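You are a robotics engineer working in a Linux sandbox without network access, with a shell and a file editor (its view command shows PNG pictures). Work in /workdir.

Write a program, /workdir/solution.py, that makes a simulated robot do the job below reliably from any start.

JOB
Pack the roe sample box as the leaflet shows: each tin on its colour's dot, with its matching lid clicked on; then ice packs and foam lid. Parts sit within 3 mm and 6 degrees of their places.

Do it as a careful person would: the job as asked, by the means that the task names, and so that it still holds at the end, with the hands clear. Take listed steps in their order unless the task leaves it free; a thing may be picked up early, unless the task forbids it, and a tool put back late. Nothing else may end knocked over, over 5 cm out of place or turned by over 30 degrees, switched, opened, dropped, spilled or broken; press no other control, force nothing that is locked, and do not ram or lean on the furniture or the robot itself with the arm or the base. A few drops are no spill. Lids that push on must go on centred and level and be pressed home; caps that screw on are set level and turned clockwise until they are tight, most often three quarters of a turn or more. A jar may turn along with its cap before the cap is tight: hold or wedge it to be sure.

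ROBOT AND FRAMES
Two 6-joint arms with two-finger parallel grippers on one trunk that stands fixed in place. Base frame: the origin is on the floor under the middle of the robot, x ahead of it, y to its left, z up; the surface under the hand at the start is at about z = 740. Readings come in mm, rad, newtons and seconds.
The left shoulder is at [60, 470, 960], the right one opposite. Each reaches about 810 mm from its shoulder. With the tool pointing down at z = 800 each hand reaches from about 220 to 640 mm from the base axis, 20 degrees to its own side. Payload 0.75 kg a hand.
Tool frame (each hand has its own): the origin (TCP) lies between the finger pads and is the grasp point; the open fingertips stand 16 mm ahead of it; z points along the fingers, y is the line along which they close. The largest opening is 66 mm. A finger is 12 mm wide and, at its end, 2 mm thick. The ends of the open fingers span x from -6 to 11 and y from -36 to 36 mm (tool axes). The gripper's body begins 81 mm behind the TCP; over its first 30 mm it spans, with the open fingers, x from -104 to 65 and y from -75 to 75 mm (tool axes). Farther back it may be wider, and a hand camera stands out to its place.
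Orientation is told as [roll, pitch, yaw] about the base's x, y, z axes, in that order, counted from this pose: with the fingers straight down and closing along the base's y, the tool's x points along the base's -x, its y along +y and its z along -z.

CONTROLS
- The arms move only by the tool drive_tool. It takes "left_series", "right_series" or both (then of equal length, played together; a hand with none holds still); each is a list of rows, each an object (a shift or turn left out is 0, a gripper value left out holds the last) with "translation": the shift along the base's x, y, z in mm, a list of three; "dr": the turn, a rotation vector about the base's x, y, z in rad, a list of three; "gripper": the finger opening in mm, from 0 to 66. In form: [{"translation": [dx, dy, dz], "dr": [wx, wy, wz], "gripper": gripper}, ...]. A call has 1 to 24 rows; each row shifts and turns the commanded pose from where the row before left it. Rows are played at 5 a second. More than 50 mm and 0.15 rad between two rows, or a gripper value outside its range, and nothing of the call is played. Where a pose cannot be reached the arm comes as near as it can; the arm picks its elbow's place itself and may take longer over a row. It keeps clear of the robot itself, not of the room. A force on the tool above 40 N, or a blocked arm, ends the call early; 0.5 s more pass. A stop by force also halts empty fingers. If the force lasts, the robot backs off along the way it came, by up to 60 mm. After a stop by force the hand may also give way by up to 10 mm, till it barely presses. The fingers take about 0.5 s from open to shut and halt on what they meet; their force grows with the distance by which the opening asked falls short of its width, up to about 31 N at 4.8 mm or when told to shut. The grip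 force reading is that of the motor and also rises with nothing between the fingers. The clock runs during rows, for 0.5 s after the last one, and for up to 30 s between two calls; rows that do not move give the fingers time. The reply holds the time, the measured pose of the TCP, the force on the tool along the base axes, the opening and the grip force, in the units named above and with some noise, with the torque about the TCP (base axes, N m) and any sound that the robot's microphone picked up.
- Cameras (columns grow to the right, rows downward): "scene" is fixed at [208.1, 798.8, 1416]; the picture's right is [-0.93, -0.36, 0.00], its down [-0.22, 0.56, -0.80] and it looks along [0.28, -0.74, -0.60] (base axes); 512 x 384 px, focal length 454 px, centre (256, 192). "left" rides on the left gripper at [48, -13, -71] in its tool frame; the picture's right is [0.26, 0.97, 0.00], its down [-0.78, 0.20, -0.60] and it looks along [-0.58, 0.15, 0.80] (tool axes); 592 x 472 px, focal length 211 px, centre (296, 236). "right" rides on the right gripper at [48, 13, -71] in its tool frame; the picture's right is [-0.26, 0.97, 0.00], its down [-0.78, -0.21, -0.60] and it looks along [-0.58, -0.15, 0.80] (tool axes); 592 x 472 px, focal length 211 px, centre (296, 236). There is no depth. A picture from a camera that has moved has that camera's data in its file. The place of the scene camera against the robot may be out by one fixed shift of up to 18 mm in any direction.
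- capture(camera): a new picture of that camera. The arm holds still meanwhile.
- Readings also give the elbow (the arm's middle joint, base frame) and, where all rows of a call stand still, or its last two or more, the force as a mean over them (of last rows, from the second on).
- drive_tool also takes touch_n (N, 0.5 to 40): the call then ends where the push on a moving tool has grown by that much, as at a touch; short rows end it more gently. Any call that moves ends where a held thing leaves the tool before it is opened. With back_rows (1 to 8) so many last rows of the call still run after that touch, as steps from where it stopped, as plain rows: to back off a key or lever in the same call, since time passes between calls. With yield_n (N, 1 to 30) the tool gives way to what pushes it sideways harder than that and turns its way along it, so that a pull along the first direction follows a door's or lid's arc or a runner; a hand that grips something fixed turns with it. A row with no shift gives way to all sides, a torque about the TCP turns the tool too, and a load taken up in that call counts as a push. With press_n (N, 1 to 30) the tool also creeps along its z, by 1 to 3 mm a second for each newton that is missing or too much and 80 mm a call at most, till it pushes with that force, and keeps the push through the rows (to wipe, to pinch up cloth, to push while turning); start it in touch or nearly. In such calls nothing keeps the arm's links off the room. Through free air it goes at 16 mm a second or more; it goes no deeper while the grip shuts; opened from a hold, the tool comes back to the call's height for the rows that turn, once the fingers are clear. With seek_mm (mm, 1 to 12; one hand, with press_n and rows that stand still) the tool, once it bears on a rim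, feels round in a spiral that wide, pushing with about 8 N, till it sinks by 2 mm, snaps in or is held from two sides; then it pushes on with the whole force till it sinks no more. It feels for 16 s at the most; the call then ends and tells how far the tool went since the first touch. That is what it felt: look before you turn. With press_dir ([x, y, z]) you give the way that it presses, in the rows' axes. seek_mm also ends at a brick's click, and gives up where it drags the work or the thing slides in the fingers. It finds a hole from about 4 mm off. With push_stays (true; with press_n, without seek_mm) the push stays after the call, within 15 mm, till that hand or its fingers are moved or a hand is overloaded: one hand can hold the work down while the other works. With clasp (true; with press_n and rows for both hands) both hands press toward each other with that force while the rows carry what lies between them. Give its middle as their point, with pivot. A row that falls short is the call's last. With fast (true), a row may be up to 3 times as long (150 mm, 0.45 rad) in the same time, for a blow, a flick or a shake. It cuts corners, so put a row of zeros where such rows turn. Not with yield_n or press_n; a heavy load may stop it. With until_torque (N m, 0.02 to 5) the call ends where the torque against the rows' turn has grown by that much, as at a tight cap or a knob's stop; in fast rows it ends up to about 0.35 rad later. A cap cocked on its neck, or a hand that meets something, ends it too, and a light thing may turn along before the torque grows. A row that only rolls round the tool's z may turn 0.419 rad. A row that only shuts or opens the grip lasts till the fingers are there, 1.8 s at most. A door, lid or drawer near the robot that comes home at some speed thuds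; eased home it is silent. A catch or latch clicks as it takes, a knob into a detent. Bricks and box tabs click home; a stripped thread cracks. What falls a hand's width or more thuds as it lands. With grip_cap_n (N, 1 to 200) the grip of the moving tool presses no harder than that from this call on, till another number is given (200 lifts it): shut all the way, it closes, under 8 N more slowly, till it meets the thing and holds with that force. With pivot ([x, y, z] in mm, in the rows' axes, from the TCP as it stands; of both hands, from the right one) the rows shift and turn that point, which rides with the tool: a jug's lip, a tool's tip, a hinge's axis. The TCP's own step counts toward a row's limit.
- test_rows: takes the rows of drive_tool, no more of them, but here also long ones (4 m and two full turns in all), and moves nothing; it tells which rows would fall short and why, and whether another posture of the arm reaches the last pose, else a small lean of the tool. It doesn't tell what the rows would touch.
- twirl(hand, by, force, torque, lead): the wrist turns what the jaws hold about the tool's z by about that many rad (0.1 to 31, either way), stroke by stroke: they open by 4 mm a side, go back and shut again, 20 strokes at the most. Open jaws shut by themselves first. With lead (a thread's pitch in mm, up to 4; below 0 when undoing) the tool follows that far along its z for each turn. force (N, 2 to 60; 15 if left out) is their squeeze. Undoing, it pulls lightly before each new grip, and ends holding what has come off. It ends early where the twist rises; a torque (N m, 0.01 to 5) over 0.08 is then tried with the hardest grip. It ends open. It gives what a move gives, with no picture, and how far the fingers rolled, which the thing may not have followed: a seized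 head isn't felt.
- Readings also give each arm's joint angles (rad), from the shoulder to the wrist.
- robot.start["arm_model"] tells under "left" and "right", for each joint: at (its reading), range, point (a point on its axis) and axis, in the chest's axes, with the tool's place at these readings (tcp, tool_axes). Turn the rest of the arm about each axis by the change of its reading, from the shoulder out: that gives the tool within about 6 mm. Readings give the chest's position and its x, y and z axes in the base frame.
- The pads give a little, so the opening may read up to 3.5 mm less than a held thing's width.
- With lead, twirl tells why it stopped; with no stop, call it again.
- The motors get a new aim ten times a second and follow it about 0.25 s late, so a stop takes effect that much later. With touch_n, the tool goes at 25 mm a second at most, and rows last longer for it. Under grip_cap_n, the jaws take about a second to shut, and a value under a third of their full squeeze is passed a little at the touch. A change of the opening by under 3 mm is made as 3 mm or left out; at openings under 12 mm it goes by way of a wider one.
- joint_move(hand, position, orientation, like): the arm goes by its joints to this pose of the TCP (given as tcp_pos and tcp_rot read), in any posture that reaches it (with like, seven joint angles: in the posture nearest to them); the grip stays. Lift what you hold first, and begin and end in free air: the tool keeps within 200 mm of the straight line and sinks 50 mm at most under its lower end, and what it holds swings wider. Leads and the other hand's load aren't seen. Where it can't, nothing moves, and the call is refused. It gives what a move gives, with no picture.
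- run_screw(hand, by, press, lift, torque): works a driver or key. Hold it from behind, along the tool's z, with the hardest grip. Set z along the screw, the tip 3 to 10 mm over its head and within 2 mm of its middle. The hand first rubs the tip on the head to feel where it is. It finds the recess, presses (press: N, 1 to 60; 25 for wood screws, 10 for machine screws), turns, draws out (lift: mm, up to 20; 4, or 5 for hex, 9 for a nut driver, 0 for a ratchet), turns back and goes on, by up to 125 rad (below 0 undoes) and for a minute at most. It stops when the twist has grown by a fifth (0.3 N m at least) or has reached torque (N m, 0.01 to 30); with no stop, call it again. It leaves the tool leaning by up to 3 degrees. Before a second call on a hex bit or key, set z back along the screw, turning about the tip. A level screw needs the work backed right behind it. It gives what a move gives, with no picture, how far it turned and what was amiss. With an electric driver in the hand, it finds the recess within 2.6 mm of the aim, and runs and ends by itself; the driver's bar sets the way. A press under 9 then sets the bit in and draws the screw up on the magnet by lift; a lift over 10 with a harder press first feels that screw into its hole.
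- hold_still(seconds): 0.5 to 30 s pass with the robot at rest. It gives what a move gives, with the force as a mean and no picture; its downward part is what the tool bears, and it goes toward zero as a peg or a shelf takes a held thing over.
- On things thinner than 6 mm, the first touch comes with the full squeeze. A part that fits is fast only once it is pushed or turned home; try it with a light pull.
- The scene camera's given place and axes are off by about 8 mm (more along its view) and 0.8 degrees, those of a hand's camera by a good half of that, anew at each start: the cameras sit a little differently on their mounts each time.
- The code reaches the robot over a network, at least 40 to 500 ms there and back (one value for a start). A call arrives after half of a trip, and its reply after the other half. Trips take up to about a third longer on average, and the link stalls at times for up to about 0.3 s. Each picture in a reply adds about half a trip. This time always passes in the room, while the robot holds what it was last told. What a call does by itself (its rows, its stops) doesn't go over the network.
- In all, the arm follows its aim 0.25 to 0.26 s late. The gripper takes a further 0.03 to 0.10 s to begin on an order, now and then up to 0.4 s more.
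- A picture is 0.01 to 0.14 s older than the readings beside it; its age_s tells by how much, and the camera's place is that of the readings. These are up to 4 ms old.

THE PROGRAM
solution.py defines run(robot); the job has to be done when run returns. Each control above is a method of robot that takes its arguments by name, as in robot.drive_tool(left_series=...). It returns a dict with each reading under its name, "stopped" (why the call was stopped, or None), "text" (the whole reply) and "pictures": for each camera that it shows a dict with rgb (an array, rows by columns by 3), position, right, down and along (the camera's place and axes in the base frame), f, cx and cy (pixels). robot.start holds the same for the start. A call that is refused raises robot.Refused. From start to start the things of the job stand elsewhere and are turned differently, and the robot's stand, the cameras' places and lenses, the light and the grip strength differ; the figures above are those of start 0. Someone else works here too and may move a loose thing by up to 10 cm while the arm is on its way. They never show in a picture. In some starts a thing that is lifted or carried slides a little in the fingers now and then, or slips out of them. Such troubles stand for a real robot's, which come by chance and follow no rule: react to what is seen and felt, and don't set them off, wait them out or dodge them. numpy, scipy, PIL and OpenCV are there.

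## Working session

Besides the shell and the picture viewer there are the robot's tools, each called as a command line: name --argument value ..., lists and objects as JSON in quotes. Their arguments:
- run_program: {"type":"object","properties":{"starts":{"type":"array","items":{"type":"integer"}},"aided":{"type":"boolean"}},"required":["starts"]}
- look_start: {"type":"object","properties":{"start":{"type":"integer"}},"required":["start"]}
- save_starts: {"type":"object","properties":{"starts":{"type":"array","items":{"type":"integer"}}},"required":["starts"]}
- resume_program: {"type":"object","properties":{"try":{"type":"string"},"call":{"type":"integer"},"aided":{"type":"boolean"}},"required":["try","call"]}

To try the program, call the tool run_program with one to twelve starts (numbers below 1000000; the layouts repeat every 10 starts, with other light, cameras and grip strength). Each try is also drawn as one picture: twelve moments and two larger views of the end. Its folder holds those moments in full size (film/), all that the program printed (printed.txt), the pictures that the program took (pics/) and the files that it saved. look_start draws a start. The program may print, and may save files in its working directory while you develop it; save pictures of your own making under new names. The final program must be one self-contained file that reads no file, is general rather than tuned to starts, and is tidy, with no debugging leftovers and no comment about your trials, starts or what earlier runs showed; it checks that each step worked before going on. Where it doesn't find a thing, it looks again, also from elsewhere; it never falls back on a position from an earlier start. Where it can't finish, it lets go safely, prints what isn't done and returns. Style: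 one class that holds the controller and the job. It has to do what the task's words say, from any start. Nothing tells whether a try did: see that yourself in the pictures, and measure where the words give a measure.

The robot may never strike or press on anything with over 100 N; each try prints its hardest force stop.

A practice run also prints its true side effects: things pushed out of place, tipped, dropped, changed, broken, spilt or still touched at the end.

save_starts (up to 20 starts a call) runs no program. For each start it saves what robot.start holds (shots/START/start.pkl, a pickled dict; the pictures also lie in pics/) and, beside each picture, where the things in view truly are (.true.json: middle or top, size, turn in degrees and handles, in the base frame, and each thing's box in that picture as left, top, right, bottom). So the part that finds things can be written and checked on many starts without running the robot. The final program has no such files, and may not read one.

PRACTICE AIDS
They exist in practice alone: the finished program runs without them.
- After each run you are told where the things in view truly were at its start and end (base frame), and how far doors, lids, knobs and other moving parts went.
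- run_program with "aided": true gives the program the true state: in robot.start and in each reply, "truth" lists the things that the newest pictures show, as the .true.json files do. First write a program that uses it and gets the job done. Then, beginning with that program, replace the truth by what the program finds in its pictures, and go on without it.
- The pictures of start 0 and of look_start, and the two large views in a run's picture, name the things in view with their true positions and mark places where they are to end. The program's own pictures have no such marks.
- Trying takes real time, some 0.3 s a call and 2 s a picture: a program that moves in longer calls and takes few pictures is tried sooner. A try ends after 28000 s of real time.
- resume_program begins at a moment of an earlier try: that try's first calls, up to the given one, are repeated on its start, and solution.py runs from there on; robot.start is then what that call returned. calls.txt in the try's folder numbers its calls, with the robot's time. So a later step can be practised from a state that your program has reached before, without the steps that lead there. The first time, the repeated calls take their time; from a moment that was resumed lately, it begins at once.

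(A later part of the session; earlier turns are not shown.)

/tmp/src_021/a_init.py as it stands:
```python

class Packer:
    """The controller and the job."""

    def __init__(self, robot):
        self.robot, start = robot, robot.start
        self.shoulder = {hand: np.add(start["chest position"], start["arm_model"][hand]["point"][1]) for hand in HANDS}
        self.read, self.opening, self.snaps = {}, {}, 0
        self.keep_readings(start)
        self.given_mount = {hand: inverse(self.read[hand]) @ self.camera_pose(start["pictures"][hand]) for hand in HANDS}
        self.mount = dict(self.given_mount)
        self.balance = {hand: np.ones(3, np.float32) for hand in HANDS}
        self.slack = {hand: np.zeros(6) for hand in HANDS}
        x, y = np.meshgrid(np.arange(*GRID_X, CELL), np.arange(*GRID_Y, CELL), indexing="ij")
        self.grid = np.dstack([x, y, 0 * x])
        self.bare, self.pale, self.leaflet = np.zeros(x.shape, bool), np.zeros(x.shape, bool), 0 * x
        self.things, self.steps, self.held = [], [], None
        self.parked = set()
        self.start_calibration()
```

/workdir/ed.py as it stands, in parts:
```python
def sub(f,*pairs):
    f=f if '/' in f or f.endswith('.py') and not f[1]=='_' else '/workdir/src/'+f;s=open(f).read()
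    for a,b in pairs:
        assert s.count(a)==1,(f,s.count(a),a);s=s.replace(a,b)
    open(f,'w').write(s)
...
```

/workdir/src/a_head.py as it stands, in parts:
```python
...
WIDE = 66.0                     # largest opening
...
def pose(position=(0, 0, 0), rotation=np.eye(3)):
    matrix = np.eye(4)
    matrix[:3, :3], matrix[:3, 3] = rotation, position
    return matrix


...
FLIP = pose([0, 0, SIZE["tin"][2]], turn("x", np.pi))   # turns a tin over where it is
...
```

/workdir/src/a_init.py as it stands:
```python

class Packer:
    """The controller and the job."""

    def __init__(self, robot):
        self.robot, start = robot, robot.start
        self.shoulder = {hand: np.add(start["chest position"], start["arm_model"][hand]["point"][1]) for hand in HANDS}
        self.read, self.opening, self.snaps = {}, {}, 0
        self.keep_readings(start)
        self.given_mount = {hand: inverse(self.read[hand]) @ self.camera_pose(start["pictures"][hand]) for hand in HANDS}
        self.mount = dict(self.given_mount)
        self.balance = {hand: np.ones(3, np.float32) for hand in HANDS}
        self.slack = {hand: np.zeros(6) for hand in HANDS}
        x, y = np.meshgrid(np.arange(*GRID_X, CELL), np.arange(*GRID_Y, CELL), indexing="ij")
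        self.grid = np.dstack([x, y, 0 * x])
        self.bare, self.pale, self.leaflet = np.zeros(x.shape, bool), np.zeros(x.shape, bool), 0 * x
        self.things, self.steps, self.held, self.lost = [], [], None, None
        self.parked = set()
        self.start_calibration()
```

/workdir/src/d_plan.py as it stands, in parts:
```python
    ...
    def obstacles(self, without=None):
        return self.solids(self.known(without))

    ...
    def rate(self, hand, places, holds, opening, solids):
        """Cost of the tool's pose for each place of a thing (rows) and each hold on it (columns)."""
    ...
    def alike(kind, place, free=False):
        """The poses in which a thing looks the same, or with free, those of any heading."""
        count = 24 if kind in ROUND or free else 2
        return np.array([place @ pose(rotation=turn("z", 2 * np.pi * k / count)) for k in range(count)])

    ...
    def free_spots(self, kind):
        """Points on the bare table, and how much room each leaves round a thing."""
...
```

```bash
cd /workdir && cat src/g_lost.py src/e_survey.py
```

```text
    # ------------------------------------------------------------------ what was dropped

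    def likeness(self, view, lost):
        """For each pixel, how much it speaks for a lost thing being there (-1 to 1).

        A tin's metal may look like anything, so what counts most is what shows on the box or where the table was bare.
        """
        table, blues, pale = view.masks
        red, green, blue = cv2.split(cv2.GaussianBlur(view.rgb, (0, 0), 0.7) + 4)
        warm, dark = blue < 0.7 * red, (green < 0.4 * np.percentile(green, 97)) & (red > 0.8 * green)
        metal = warm | (green > 245) | ~table & ~blues & (view.boxed == 0)
        like = {"tin": metal | dark & (lost.colour == "black"), "lid": dark if lost.colour == "black" else warm,
                "pack": blues, FLAT: blues, "cover": pale}[lost.kind]
        known = self.cover_up(view, self.known() + [("box", self.box_pose())] * (lost.kind == "cover"), 1)
        pixels = np.dstack(np.indices(known.shape)[::-1]).reshape(-1, 2)
        rays = np.c_[(pixels - view.centre) / view.f, np.ones(len(pixels))] @ view.camera[:3, :3].T
        ground = view.camera[:3, 3] + rays * (TABLE - view.camera[2, 3]) / np.minimum(rays[:, 2:], -0.01)
        familiar = (self.bare & self.table)[self.cells(ground)].reshape(known.shape) | (view.boxed > 0)
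        signs = np.where(like, np.where(familiar, 1 - 0.6 * known, 0.1), -1) * (1 - view.hidden)
        return cv2.GaussianBlur(signs.astype(np.float32), (0, 0), 1.5)

    def possible(self, kind, middles, axes):
        """In which of some poses a thing can lie: over the table, not too high, and not where one of its kind is known."""
        half = np.array(SIZE[kind]) * [1, 1, 0.5]
        sideways = np.hypot(*(axes[:, 2, :2] * half[:2]).T) if kind in ROUND else abs(axes[:, 2, :2]) @ half[:2]
        low = middles[:, 2] - sideways - abs(axes[:, 2, 2]) * half[2] - TABLE
        gaps = self.clearance(middles, self.solids([thing for thing in self.known() if kind.startswith(thing[0])]))
        table = (cv2.dilate(self.table.astype(np.uint8), np.ones((25, 25))) > 0) & (self.leaflet == 0)
        return (low > -10) & (low < 72) & (gaps > 1) & table[self.cells(middles)]

    def scour(self, lost):
        """Look over the whole table. Gives the point outside the box at which most speaks for a lost thing."""
        signs, weights = np.zeros(self.bare.shape), np.ones(self.bare.shape)
        for view in [view for hand in HANDS for view in self.sweep(hand, 0)]:
            self.aim_view(view)
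            self.prepare(view)
            shown = self.below(view, 1.0) * self.from_above(view, view.boxed == 0, TABLE + 12)
            signs += shown * (self.from_above(view, self.likeness(view, lost), TABLE + 12) + 1)
            weights += shown
        score = cv2.filter2D(signs / weights, -1, self.disc(0, 20)) * self.bare * self.table
        return self.grid[np.unravel_index(score.argmax(), score.shape)] + [0, 0, TABLE]

    def guess_lost(self, lost, centre, count=32000, kept=75):
        """Poses round a point that fit a lost thing's colour in all pictures: many are tried at random, and the best improved."""
        half, chance = np.array(SIZE[lost.kind]) * [1, 1, 0.5], np.random.default_rng(len(lost.views))
        hull = (self.hull(lost.kind) - [0, 0, half[2]])[::1 if lost.kind in ROUND else 3]
        points = np.vstack([hull * (1 - 2 / half), hull * 0.4, hull * (1 + 6 / half)])
        weights = np.repeat([1.0, 0.5, -0.8], len(hull)) / len(hull)
        signs = [self.likeness(view, lost) for view in lost.views]

        def score(middles, axes):
            cloud = points @ np.swapaxes(axes, 1, 2) + middles[:, None]
            total = sum(self.sample(sign, self.project(view, cloud)) @ weights for view, sign in zip(lost.views, signs))
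            return np.where(self.possible(lost.kind, middles, axes), total, -np.inf)

        def leaders(middles, scores, number):
            chosen = []
            for k in np.argsort(-scores)[:20 * number]:
                if len(chosen) < number and (np.linalg.norm(middles[chosen] - middles[k], axis=1) < 35).sum() < number / 3:
                    chosen.append(k)
            return chosen

        stray, spin, most = STRAY[lost.kind]
        middles = centre + chance.normal(size=(count, 3)) * stray * chance.choice([0.25, 0.5, 1.0], (count, 1))
        middles[:, 2] = TABLE + half[2] + chance.uniform(0, 64, count)
        toward, leans = chance.uniform(0, 2 * np.pi, count), most * np.clip(chance.uniform(-0.6, 1.2, count), 0, 1)
        headings = heading(lost.pose) + spin * chance.normal(size=count)
        axes = Rotation.from_euler("ZYZ", np.c_[toward, leans, headings - toward]).as_matrix()
        best = leaders(middles, score(middles, axes), 3 * kept)
        middles, axes = middles[best], axes[best]
        for size in (12, 8, 6, 4, 3, 2):
            steps = chance.normal(size=(len(best) * 40, 6)) * size * np.r_[1, 1, 1.5, [0.3 / half[0]] * 3]
            steps[::40] = 0
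            tried = (np.repeat(middles, 40, 0) + steps[:, :3], Rotation.from_rotvec(steps[:, 3:]).as_matrix() @ np.repeat(axes, 40, 0))
            scores = score(*tried).reshape(-1, 40)
            middles, axes = (part[40 * np.arange(len(best)) + scores.argmax(1)] for part in tried)
        return [pose(middles[k], axes[k]) @ pose([0, 0, -half[2]]) for k in leaders(middles, scores.max(1), kept)]

    def lay(self, kind, place):
        """How a thing that has nothing to lean on rests on the table: on the side that is most nearly down. Else None."""
        half, up = np.array(SIZE[kind]) * [1, 1, 0.5], place[2, :3]
        hull = carry(place, self.hull(kind))
        if self.clearance(hull, self.obstacles()).min() < 6:
            return None
        rest = max(up * (np.array([[1, 1, 0], [0, 0, 1]]) if kind in ROUND else np.eye(3)), key=np.linalg.norm)
        rest /= np.linalg.norm(rest)
        axes = place[:3, :3] @ Rotation.from_quat([*np.cross(rest, up), 1 + rest @ up]).as_matrix()
        return pose([*hull.mean(0)[:2], TABLE + np.linalg.norm(rest * half)], axes) @ pose([0, 0, -half[2]])

    def sight_free(self, view, kind, guess, search):
        """Fit a thing that may lie in any way, within about so many mm of a guess."""
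        sizes, lying = search * np.r_[1, 1, 1, [1 / SIZE[kind][0]] * 3], self.lay(kind, guess)
        if lying is not None:
            guess, sizes[2:5] = lying, (2.5, 0.012, 0.012)
        prior = np.diag(sizes ** 2)
        span = np.clip(search / self.range_to(view, guess) * view.f / 100, 3, 16)
        fit = max((self.fit(view, kind, guess, prior, reaches, hidden=view.hidden)
                   for reaches in ((round(span), round(span * 0.6) + 1, 2, 1.5), (2, 1.5))), key=lambda one: one.count)
        fit.sound = fit.share > 0.45 and fit.shown > 0.3
        fit.pose = raised(fit.pose, max(TABLE - 2 - carry(fit.pose, self.hull(kind))[:, 2].min(), 0))
        return fit

    def upside_down(self, views, place):
        """Whether a tin lies the other way up than in a pose, as told by the grain of its roe; None if no end shows."""
        x, y = np.meshgrid(*[np.arange(-12.0, 12.1)] * 2)
        best, wrong = 1.3e-3, None
        for view in views:
            for top, way in ((True, place), (False, place @ FLIP)):
                pixels = self.project(view, carry(way, np.dstack([x, y, 0 * x + SIZE["tin"][2]])))
                eye = carry(inverse(way), view.camera[:3, 3]) - [0, 0, SIZE["tin"][2]]
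                if eye[2] / (eye @ eye) > best and not self.sample(view.hidden, pixels, 1).any():
                    patch = np.log(self.sample(view.rgb.sum(2), pixels) + 30)
                    fine = cv2.GaussianBlur(patch, (0, 0), 0.7) - cv2.GaussianBlur(patch, (0, 0), 1.5)
                    best, wrong = eye[2] / (eye @ eye), (np.median(abs(fine[3:-3, 3:-3])) > 0.011) != top
        return wrong

    def settle(self, lost, place):
        """Fit a guess to the nearest pictures that show it. Gives by how many more edges fit than don't, and the pose."""
        middle = pose([0, 0, SIZE[lost.kind][2] / 2])
        views = [view for view in lost.views if lost.kind == "cover"
                 or not self.sample(view.hidden, self.project(view, (place @ middle)[None, :3, 3]), 1).any()]
        views, merits = sorted(views, key=lambda view: self.range_to(view, place))[:4], [0]
        for view, search in [(view, 8) for view in views[:3]] + [(view, 2.5) for view in views[::-1]]:
            fit = self.sight_free(view, lost.kind, place, search)
            place = fit.pose if fit.sound else place
            merits.append(fit.count * (2 - 1 / max(fit.share, 0.3)))
        possible = self.possible(lost.kind, (place @ middle)[None, :3, 3], place[None, :3, :3])[0]
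        return sum(merits[-len(views):]) if possible else 0, place

    def spot_lost(self, lost, centre):
        """The merit, the likeliest pose and the kind of a lost thing, which may well be just where it was left."""
        finds = [(*self.settle(lost, lost.pose), lost.kind)]
        for kind in () if finds[0][0] > SEARCHES[0][1] else PACKS if lost.kind in PACKS else (lost.kind,):
            sought = Record(**{**vars(lost), "kind": kind})
            finds += [(*self.settle(sought, guess), kind) for guess in self.guess_lost(sought, centre)]
        merit, place, kind = max(finds, key=lambda one: one[0])
        if kind == "tin":
            merit, place = max((self.settle(lost, way) for way in (place, place @ FLIP)), key=lambda one: one[0])
            place = place @ FLIP if self.upside_down(lost.views, place) else place
        return merit, place, kind

    def unflatten(self, view, place):
        """An ice pack's own frame in that of the pack lying flat. The longer line of its print is the upper one."""
        _, width, height = SIZE[FLAT]
        x, y = np.meshgrid(np.arange(-30.0, 30.1), np.arange(-16.0, 16.1))
        red, _, blue = cv2.split(self.sample(view.rgb, self.project(view, carry(place, np.dstack([x, y, 0 * x + height])))))
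        ink = np.maximum(red / (blue + 4) - 0.6, 1e-4)
        outer, inner = (np.average(y[part], weights=ink[part]) for part in (abs(x) > 14, abs(x) < 10))
        top = 1 if outer > inner else -1
        return pose([0, -top * width, height / 2], turn("x", -top * np.pi / 2))

    def sight_fallen(self, view, lost, search):
        """See a fallen thing again on the way down to it. The picture is kept, should the way prove to be wrong."""
        self.prepare(view)
        lost.views = [view]
        fit = self.sight_free(view, lost.kind, lost.pose, search * 0.7)
        if not fit.sound or lost.kind == "tin" and self.upside_down([view], fit.pose):
            raise RuntimeError("it was not where it had been seen")
        return fit.pose

    def lose(self, thing, place):
        """Take note that a thing has left the hand near a pose, and lift the hand clear."""
        self.held = None
        self.lost = Record(kind=thing.kind, colour=thing.colour, origin=thing.origin, pose=place, views=[], misses=0, tries=0)
        tool = self.tool(thing.hand)
        self.glide(thing.hand, raised(tool, max(TABLE + 180 - tool[2, 3], 0)), rest=1)

    def retrieve(self):
        """Find the lost thing and take it again; one that stands on the table is only listed. If unsure, look again."""
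        lost = self.lost
        height, least, afar = SEARCHES[lost.misses]
        centre = self.scour(lost) if afar else lost.pose[:3, 3]
        lost.views += self.look_round(centre, height + 70 * (lost.kind == "cover"))
        merit, place, kind = self.spot_lost(lost, centre)
        if merit > SEARCHES[-1][1]:
            lost.pose, lost.kind = place, kind
        if merit > least and kind != FLAT and carry(place, self.rim(kind))[:, 2].max() < TABLE + 7:
            self.stand(lost, place)
            self.lost = None
            for view in lost.views:
                self.take_stock(view)
        elif merit > least and (grasp := self.choose_fallen(lost)).cost < np.inf:
            self.take_fallen(lost, grasp)
        elif lost.misses + 1 < len(SEARCHES):
            lost.misses += 1
        elif merit > least:
            raise LookupError("it fell where it can't be taken")
        else:
            self.lost = None

    def choose_fallen(self, lost):
        """How to take a thing as it lies; where room is short, with the fingers less wide, or after drawing it clear."""
        seating, (_, width, opening) = self.seating(lost.colour), GRASP[lost.kind]
        if lost.kind == FLAT:
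            seating = dict.fromkeys(HANDS, 0 * self.holds(FLAT)[2])
        for wide in (opening, width + 8):
            grasp = self.choose_grasp(lost.kind, lost.pose, self.obstacles(), seating, wide)
            if grasp.cost < np.inf:
                return grasp
        drawable = lost.kind == FLAT and lean(lost.pose) < 0.1
        return self.choose_draw(FLAT, lost.pose, self.obstacles(), seating) if drawable else grasp

    def take_fallen(self, lost, grasp):
        """Take a fallen thing, or draw it to where it can be taken."""
        self.approach(grasp, lost, self.sight_fallen)
        view, lost.misses = lost.views.pop(), 0
        if grasp.draw is not None:
            return self.draw(grasp.hand, lost, grasp.hold, grasp.draw)
        self.take(grasp.hand, lost, grasp.hold, grasp.opening)
        self.lost = None
        if lost.kind == FLAT:
            self.held.kind, self.held.pose = "pack", self.held.pose @ self.unflatten(view, lost.pose)

    def turn_over(self):
        """Lean an overturned thing as near to upright as the hand can, close above a free spot, and let it topple."""
        held, hold = self.held, pointing([0, 0, 45], 0, 1.25)
        points, room = self.free_spots(held.kind)
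        places = np.array([self.alike(held.kind, pose(point)) for point in points[::3]]).reshape(-1, 4, 4)
        costs = np.repeat(200 / room[::3], 24) + np.linalg.norm(places[:, :3, 3] - self.shoulder[held.hand], axis=1) / 80
        if not len(places) or np.isinf((costs := costs + self.rate(held.hand, places, hold[None], WIDE, self.obstacles())[:, 0]).min()):
            raise LookupError("there is no room to turn it over")
        self.travel(held.hand, places[costs.argmin()] @ hold)
        self.lose(held, self.let_go(WIDE))

    # ------------------------------------------------------------------ looking round

    def sweep(self, hand, shift):
        """Pictures of the table on two arcs round a shoulder, the camera's wide way along the arm."""
        inward, views = (1 if hand == "right" else -1), []
        for radius, twist, bearings in ((430, 1.4, np.linspace(-15, 72, 7)), (545, -1.4, np.linspace(70, -12, 8))):
            for bearing in inward * np.radians(bearings + 6 * shift):
                tip = self.shoulder[hand] + (radius - 25 * abs(shift)) * turn("z", bearing)[:, 0]
                self.travel(hand, pointing([*tip[:2], TABLE + 215], bearing + inward * twist * (-1 if shift else 1), 0))
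                views.append(self.capture(hand))
        return views

    def find_box(self, views):
        """Find the box, calibrate both arms by it and read its dots. Gives the further pictures taken."""
        for view in views:
            self.aim_view(view)
            view.score, view.box = self.spot_box(view)
        best = max(views, key=lambda view: view.score)
        if best.score < 1.2:
            raise RuntimeError("the box was not found")
        self.box_found, closer = best.box, []
        for hand in sorted(HANDS, key=lambda one: one != best.hand):
            for height, twist in ((250, 0.0), (210, 0.45), (190, -0.45)):
                tool = self.viewpoint(hand, carry(self.box_pose(), [0, 0, BOX_DECK]), height, twist)
                if tool is not None:
                    self.travel(hand, tool)
                    closer.append(self.look(hand))
                    closer[-1].score, closer[-1].box = self.spot_box(closer[-1])
        votes, calibrated = {pocket: Counter() for pocket in POCKETS}, set()
        for view in sorted(views + closer, key=lambda view: -view.score):
            self.aim_view(view)
            view.score, box = self.spot_box(view)
            clear = view.score > 1.2 and distance(box, self.box_pose()) < 60
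            if (clear or view.hand in calibrated) and self.sight_box(view, box if clear else None):
                calibrated.add(view.hand)
                for pocket in POCKETS:
                    dot = self.box_pose() @ pose([*pocket, BOX_FLOOR])
                    if view.score > 2.5 and view.camera[2, 3] - dot[2, 3] > 1.2 * distance(view.camera, dot):
                        votes[pocket][self.colour_of(view, "dot", dot, self.cover_up(view))] += 1
        self.dots = {pocket: max(COLOURS, key=votes[pocket].__getitem__) for pocket in POCKETS}
        if Counter(self.dots.values()) != Counter(COLOURS * 2):
            raise RuntimeError("the dots could not be read")
        return closer

    def survey(self, shift):
        """Look over the whole table; the first time, also calibrate cameras and arms, and list the steps."""
        views = []
        if not self.steps:
            self.start_calibration()
        for hand in HANDS:
            if self.opening[hand] < WIDE - 1:
                self.grip(hand, WIDE)
            mine = self.sweep(hand, shift)
            if not self.steps and not self.calibrate_camera(hand, mine):
                raise RuntimeError(f"the {hand} camera could not be calibrated")
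            views += mine
        if not self.steps:
            views += self.find_box(views)
        self.bare[:] = self.pale[:] = False
        for view in views:
            self.aim_view(view)
            self.take_stock(view)
        self.spot_cover(views)
        self.table = self.spot_table(views)
        self.steps = self.steps or self.list_steps()

    def list_steps(self):
        """What goes where, in the leaflet's order."""
        seats = [(kind, self.dots[pocket], pose([*pocket, SEAT[kind][0]])) for kind in ROUND for pocket in POCKETS]
        seats += [("pack", None, pose([x, 0, SEAT["pack"][0]], turn("z", np.pi / 2))) for x in SLOTS]
        seats += [("cover", None, pose([0, 0, SEAT["cover"][0]]))]
        return [Record(kind=kind, colour=colour, seat=seat, gate=SEAT[kind][1], opening=GRASP[kind][1] + SEAT[kind][2],
                       found=None, presses=0, done=False) for kind, colour, seat in seats]
```

```bash
cd /workdir && cat > /tmp/e.py <<'EOF'
from ed import sub
sub('g_lost.py',("""        points, room = self.free_spots(held.kind)
        places = np.array([self.alike(held.kind, pose(point)) for point in points[::3]]).reshape(-1, 4, 4)
        costs = np.repeat(200 / room[::3], 24) + np.linalg.norm(places[:, :3, 3] - self.shoulder[held.hand], axis=1) / 80
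        if not len(places) or np.isinf((costs := costs + self.rate(held.hand, places, hold[None], WIDE, self.obstacles())[:, 0]).min()):
            raise""","""        points, room = self.free_spots(held.kind)
        places = np.array([self.alike(held.kind, pose(point)) for point in points[::3]]).reshape(-1, 4, 4)
        costs = np.repeat(200 / room[::3], 24) + np.linalg.norm(places[:, :3, 3] - self.shoulder[held.hand], axis=1) / 80
        if len(places):
            costs += self.rate(held.hand, places, hold[None], WIDE, self.obstacles())[:, 0]
        if not np.isfinite(costs).any():
            raise"""))
sub('a_head.py',("""float)



FLIP""","""float)


FLIP"""))
EOF
PYTHONPATH=/workdir:$PYTHONPATH python3 /tmp/e.py; tail -c 300 src/a_head.py | cat -A | tail -5; head -3 src/a_init.py | cat -A; tail -3 src/a_init.py | cat -A | cut -c1-60; for f in src/*.py; do echo $f; head -1 $f | cut -c1-50; tail -1 $f | cut -c1-50; done; awk 'length>132{print FILENAME": "FNR": "length}' src/*.py; cat src/b_things.py
```

```text
    return np.array([[a, b, z], [-a, b, z], [-a, -b, z], [a, -b, z]], float)$
$
$
FLIP = pose([0, 0, SIZE["tin"][2]], turn("x", np.pi))   # turns a tin over where it is$
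PLINTH = (pose([-20, 0, TABLE]), 200, 700, 145, 0)      # the robot's own platform, as an obstacle$
$
class Packer:$
    """The controller and the job."""$
        self.parked = set()$
        self.start_calibration()$
$
src/a_head.py
"""Pack the roe sample box: tins, their lids, the 
PLINTH = (pose([-20, 0, TABLE]), 200, 700, 145, 0)
src/a_init.py


src/b_see.py
    # --------------------------------------------
        self.spread[-3:, -3:] += np.diag([2.0, 2.0
src/b_things.py

        return np.hypot(along, across) < a + margi
src/c_move.py

        return -levers.T @ (levers[:, 2] / STIFFNE
src/d_plan.py

        return None
src/e_survey.py

                       found=None, presses=0, done
src/f_job.py

                self.sight_box(self.look(hand))
src/g_lost.py

        self.lose(held, self.let_go(WIDE))
src/h_work.py

    Packer(robot).work()
src/b_see.py: 154: 136
src/c_move.py: 57: 135
src/g_lost.py: 75: 135

    def prepare(self, view):
        """Sort a picture's pixels: by colour, and by what the hand and the box hide."""
        view.masks = self.colours(view)
        view.hidden = self.cover_up(view, self.carried(view))
        view.boxed = self.cover_up(view, self.carried(view) + [("box", self.box_pose())])

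    def sight_standing(self, view, kind, guess, search):
        """Fit a thing that stands on the table, within so many mm of a guess."""
        table, blue, pale = view.masks
        view.backdrop = self.soften(~pale if kind == "cover" else table | blue | (view.boxed > 0))
        span = np.clip(search / self.range_to(view, guess) * view.f / 100, 4, 24)
        rough = self.sight(view, kind, guess, (round(span), round(span * 0.7), 3), hidden=view.boxed).pose
        view.backdrop = None
        eye, middle = carry(inverse(self.box_pose()), [view.camera[:3, 3], guess[:3, 3]])[:, :2]
        before_box = (np.minimum(abs(middle), eye * np.sign(middle)) > SIZE["box"][:2]).any()
        hidden = view.hidden if before_box else view.boxed
        fit = max((self.sight(view, kind, guess, reaches, start, hidden)
                   for start, reaches in ((rough, (2, 1.5)), (rough, (5, 3, 2, 1.5)), (guess, (4, 2, 1.5)))),
                  key=lambda one: one.count * (one.surprise < 6))
        fit.kind, fit.colour = kind, self.colour_of(view, kind, fit.pose, hidden) if kind in ROUND else None
        least = 0.2 if kind == "cover" else 0.4
        fit.sound = fit.share > (0.5 if kind == "tin" else 0.62) and fit.shown > least and fit.surprise < 6
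        return fit

    def sight_thing(self, view, kind, guess, search=6.0):
        """The same, but what is taken for a tin may turn out to be a lid that stands farther off."""
        fits = [self.sight_standing(view, kind, guess, search)]
        if kind == "tin":
            ray = carry(fits[0].pose, [0, 0, SIZE["tin"][2]]) - view.camera[:3, 3]
            shift = ray * (SIZE["lid"][2] - SIZE["tin"][2]) / ray[2]
            fits.append(self.sight_standing(view, "lid", upright(pose(shift) @ fits[0].pose, TABLE), search))
        return max(fits, key=lambda one: one.sound * one.share)

    def below(self, view, slant):
        """The cells of the grid that a camera sees steeply."""
        eye = view.camera[:3, 3]
        return np.linalg.norm(self.grid[..., :2] - eye[:2], axis=2) < slant * (eye[2] - TABLE)

    def spot_table(self, views):
        """The part of the grid that is surely table: what most steep views agree on, and all between."""
        ayes, votes = np.zeros((2, *self.bare.shape))
        for view in views:
            shown = self.below(view, 0.9) & (self.from_above(view, view.boxed == 0, TABLE) > 0.5)
            ayes += shown & (self.from_above(view, view.masks[0], TABLE) > 0.5)
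            votes += shown
        agreed = ((ayes >= 2) & (ayes > 0.7 * votes)).astype(np.uint8)
        agreed = cv2.morphologyEx(agreed, cv2.MORPH_OPEN, np.ones((9, 9))) | self.footprint("box", self.box_pose(), 40)
        labels = cv2.connectedComponents(agreed)[1]
        largest = labels == 1 + np.bincount(labels.ravel())[1:].argmax()
        return cv2.fillConvexPoly(0 * agreed, cv2.convexHull(cv2.findNonZero(largest.astype(np.uint8))), 1) > 0

    def spot_things(self, view):
        """The tins, lids and ice packs that stand on the table in a picture."""
        table, blue, _ = view.masks
        shown = view.boxed == 0
        steep = self.below(view, 1.6)
        solid, guesses = ~table & ~blue & shown, []
        for kind in ROUND:
            radius, _, height = SIZE[kind]
            foot = np.minimum(*(self.from_above(view, solid | ~shown, TABLE + z, 1) for z in (height / 2, height)))
            around = np.maximum(*(self.from_above(view, ~solid & shown, TABLE + z) for z in (0, height)))
            filled = cv2.filter2D(foot, -1, self.disc(0, radius - 1))
            score = filled + cv2.filter2D(around, -1, self.disc(radius + 1, radius + 7))
            top = cv2.filter2D(self.from_above(view, solid, TABLE + height), -1, self.disc(0, radius))
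            score *= (filled > 0.8) & (top > 0.7) & steep
            for cell in np.argwhere((score > 1.3) & (score == cv2.dilate(score, np.ones((17, 17))))):
                guesses.append((kind, pose(self.grid[tuple(cell)] + [0, 0, TABLE])))
        foot = (self.from_above(view, blue & shown, TABLE + SIZE["pack"][2])
                * self.from_above(view, blue | ~shown, TABLE + 10, 1) > 0.5) & steep
        count, labels = cv2.connectedComponents(cv2.morphologyEx(foot.astype(np.uint8), cv2.MORPH_CLOSE, np.ones((3, 3))))
        for label in range(1, count):
            middle, sides, angle = cv2.minAreaRect(self.grid[labels == label][:, :2].astype(np.float32))
            if 95 < max(sides) < 150 and 10 < min(sides) < 45:
                guesses.append(("pack", pose([*middle, TABLE], turn("z", np.radians(angle + 90 * (sides[1] > sides[0]))))))
        found = []
        for fit in sorted((self.sight_thing(view, *guess) for guess in guesses), key=lambda one: -one.share):
            whole = fit.kind == "pack" or fit.shown > 0.6 and (fit.colour or fit.kind == "lid")
            if fit.sound and whole and all(distance(fit.pose, other.pose) > 28 for other in found):
                found.append(fit)
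        return found

    def take_stock(self, view):
        """Bring the list of things on the table up to date with a picture."""
        self.prepare(view)
        table, _, pale = (mask & (view.boxed == 0) for mask in view.masks)
        self.bare |= self.from_above(view, table, TABLE) > 0.5
        self.pale |= self.from_above(view, pale, TABLE + SIZE["cover"][2]) > 0.5
        for thing in self.things:
            middle = ring(0, 0, SIZE[thing.kind][2] / 2, 8, 12)[:, :3]
            if (self.sample(table.astype(np.float32), self.project(view, carry(thing.pose, middle))) > 0.5).all():
                thing.doubt += 1 / self.range_to(view, thing.pose) ** 2
        for fit in self.spot_things(view):
            self.enter(view, fit)
        self.things = [thing for thing in self.things if thing.doubt < 0.3 * thing.weight]

    def enter(self, view, fit):
        """Add a sighting to the list. Records that stand on the same spot are one thing."""
        same = [thing for thing in self.things if thing.kind != "cover"
                and distance(thing.pose, fit.pose) < (42 if (thing.kind in ROUND) == (fit.kind in ROUND) else 28)]
        if not same:
            same = [Record(votes=Counter(), weight=0.0, doubt=0.0)]
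            self.things += same
        thing, *others = sorted(same, key=lambda one: -one.weight)
        for other in others:
            thing.votes += other.votes
            self.forget(other)
        self.note(thing, view, fit)

    def stand(self, thing, place):
        """List a thing that has come to stand on the table."""
        self.bare &= ~self.footprint(thing.kind, upright(place, TABLE))
        self.things.append(Record(kind=thing.kind, colour=thing.colour, pose=upright(place, TABLE), weight=0.05, doubt=0.0,
                                  votes=Counter({(thing.kind, thing.colour): 0.1})))

    def forget(self, thing):
        self.things = [other for other in self.things if other is not thing]

    @staticmethod
    def range_to(view, place):
        return np.linalg.norm(view.camera[:3, 3] - place[:3, 3]) / 100

    def note(self, thing, view, fit):
        """Take a sighting into a thing's record: a near one counts for more, and so does a late one."""
        weight = 2 * fit.share ** 4 * (fit.shown / self.range_to(view, fit.pose)) ** 2
        first = all(kind != fit.kind for kind, _ in thing.votes)
        thing.votes[fit.kind, fit.colour] += weight if fit.colour or fit.kind not in ROUND else weight / 100
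        thing.kind, thing.colour = thing.votes.most_common(1)[0][0]
        if thing.kind == fit.kind and (weight > 0.6 * thing.weight or first):
            thing.pose, thing.weight = upright(fit.pose, TABLE), min(weight, 0.1)
        thing.doubt = 0.0

    def sight_held(self, view):
        """Measure how the held thing sits in the fingers, where it may have slid. Gives whether it was found.

        A long thing's outline hardly tells of a shift along its length, and its weight doesn't pull that way.
        """
        held, tool = self.held, view.camera @ inverse(self.mount[view.hand])
        guess, along = tool @ held.pose, 1.5 if held.kind in ROUND else 0.15

        def attempt(play, reaches, slide=0, pitch=0):
            prior = play_about(guess, tool[:3, 3], [along * play, 0.6, 1.5 * play, 0.012, 0.04 * play, 0.012])
            start = raised(tool @ pose([0, 0, TIP], turn("y", pitch)) @ pose([0, 0, -TIP]) @ held.pose, -slide)
            return self.fit(view, held.kind, guess, prior, reaches, start)

        near = attempt(1, (4, 2, 1.5))
        fits = [attempt(4, (6, 4, 2, 1.5), slide, pitch) for slide in (-3, 0, 3, 6, 9) for pitch in (0, -0.1, 0.1, -0.22, 0.22)]
        best = max([near] + fits, key=lambda one: one.share ** 3 * one.count * (1.4 if one is near else 1))
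        if best.share > 0.5:
            held.pose = inverse(tool) @ best.pose
        return best.share > 0.5

    def sight_seated(self, view, step):
        """Measure where a thing has come to rest in the box, by its top. Gives its pose in the box, or None."""
        guess = self.box_pose() @ step.seat
        prior = np.diag(np.square([3, 3, 4, 0.08, 0.08, 0.001 if step.kind in ROUND else 0.03]))
        searches, least = ((3, 2, 1.5), (8, 4, 2, 1.5)), 0.6
        if step.kind == "cover":
            searches, least = searches + ((30, 16, 8, 4, 2, 1.5),), 0.88
        fits = [self.fit(view, step.kind + " top", guess, prior, reaches, raised(guess, height))
                for height in (0, step.gate / 2, step.gate) for reaches in searches]
        fit = max(fits, key=lambda one: one.count)
        return inverse(self.box_pose()) @ fit.pose if fit.share > least and fit.count > 24 else None

    def packed(self):
        """What is in the box, as a list of solids."""
        return [(step.kind, self.box_pose() @ step.found) for step in self.steps if step.found is not None]

    def known(self, without=None):
        """What is in the box and on the table, as a list of solids."""
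        return self.packed() + [(thing.kind, thing.pose) for thing in self.things if thing is not without]

    def carried(self, view):
        """What the hand holds in a picture, as a list of solids."""
        if self.held is None or self.held.hand != view.hand:
            return []
        return [(self.held.kind, view.camera @ inverse(self.mount[view.hand]) @ self.held.pose)]

    def spot_cover(self, views):
        """Find the foam lid as a pale oblong on the table, and the leaflet as what else is pale behind the box."""
        pale = self.pale & ~self.bare
        signs = pale - 1.5 * self.bare.astype(np.float32)
        steps = np.arange(-84, 85) * CELL
        best = (0.0, None)
        for angle in np.radians(np.arange(0, 180, 3)):
            along, across = abs(np.tensordot(turn("z", -angle)[:2, :2], np.meshgrid(steps, steps, indexing="ij"), 1))
            outside = np.maximum(along - SIZE["cover"][0], across - SIZE["cover"][1])
            inner, border = (outside < -4).astype(np.float32), ((outside > 4) & (outside < 20)).astype(np.float32)
            score = cv2.filter2D(signs, -1, inner / inner.sum() - 0.5 * border / border.sum(), borderType=cv2.BORDER_CONSTANT)
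            cell = np.unravel_index(score.argmax(), score.shape)
            if score[cell] > best[0]:
                best = (score[cell], pose(self.grid[cell] + [0, 0, TABLE], turn("z", angle)))
        self.things = [thing for thing in self.things if thing.kind != "cover"]
        if best[0] > 0.8:
            cover = Record(kind="cover", colour=None, pose=best[1], votes=Counter(), weight=0.01, doubt=0.0)
            self.things.append(cover)
            pale &= ~self.footprint("cover", cover.pose, 40)
            for view in views:
                fit = self.sight_thing(view, "cover", best[1], 15)
                if fit.sound and fit.shown > 0.6:
                    self.note(cover, view, fit)
        pale &= self.grid[..., 0] > self.box_pose()[0, 3] + SIZE["box"][1] + 30
        sheet = cv2.morphologyEx(pale.astype(np.uint8), cv2.MORPH_CLOSE, np.ones((9, 9)))
        sheet = cv2.morphologyEx(sheet, cv2.MORPH_OPEN, np.ones((25, 25)))
        self.leaflet = np.minimum(LEAFLET_SLOPE * CELL * cv2.distanceTransform(sheet, cv2.DIST_L2, 3), LEAFLET_HEIGHT)

    def footprint(self, kind, place, margin=0.0):
        """The cells of the grid under a thing."""
        along, across = np.moveaxis(abs((self.grid - place[:3, 3]) @ place[:3, :2]), -1, 0)
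        a, b, _ = SIZE[kind]
        return np.hypot(along, across) < a + margin if kind in ROUND else (along < a + margin) & (across < b + margin)
```

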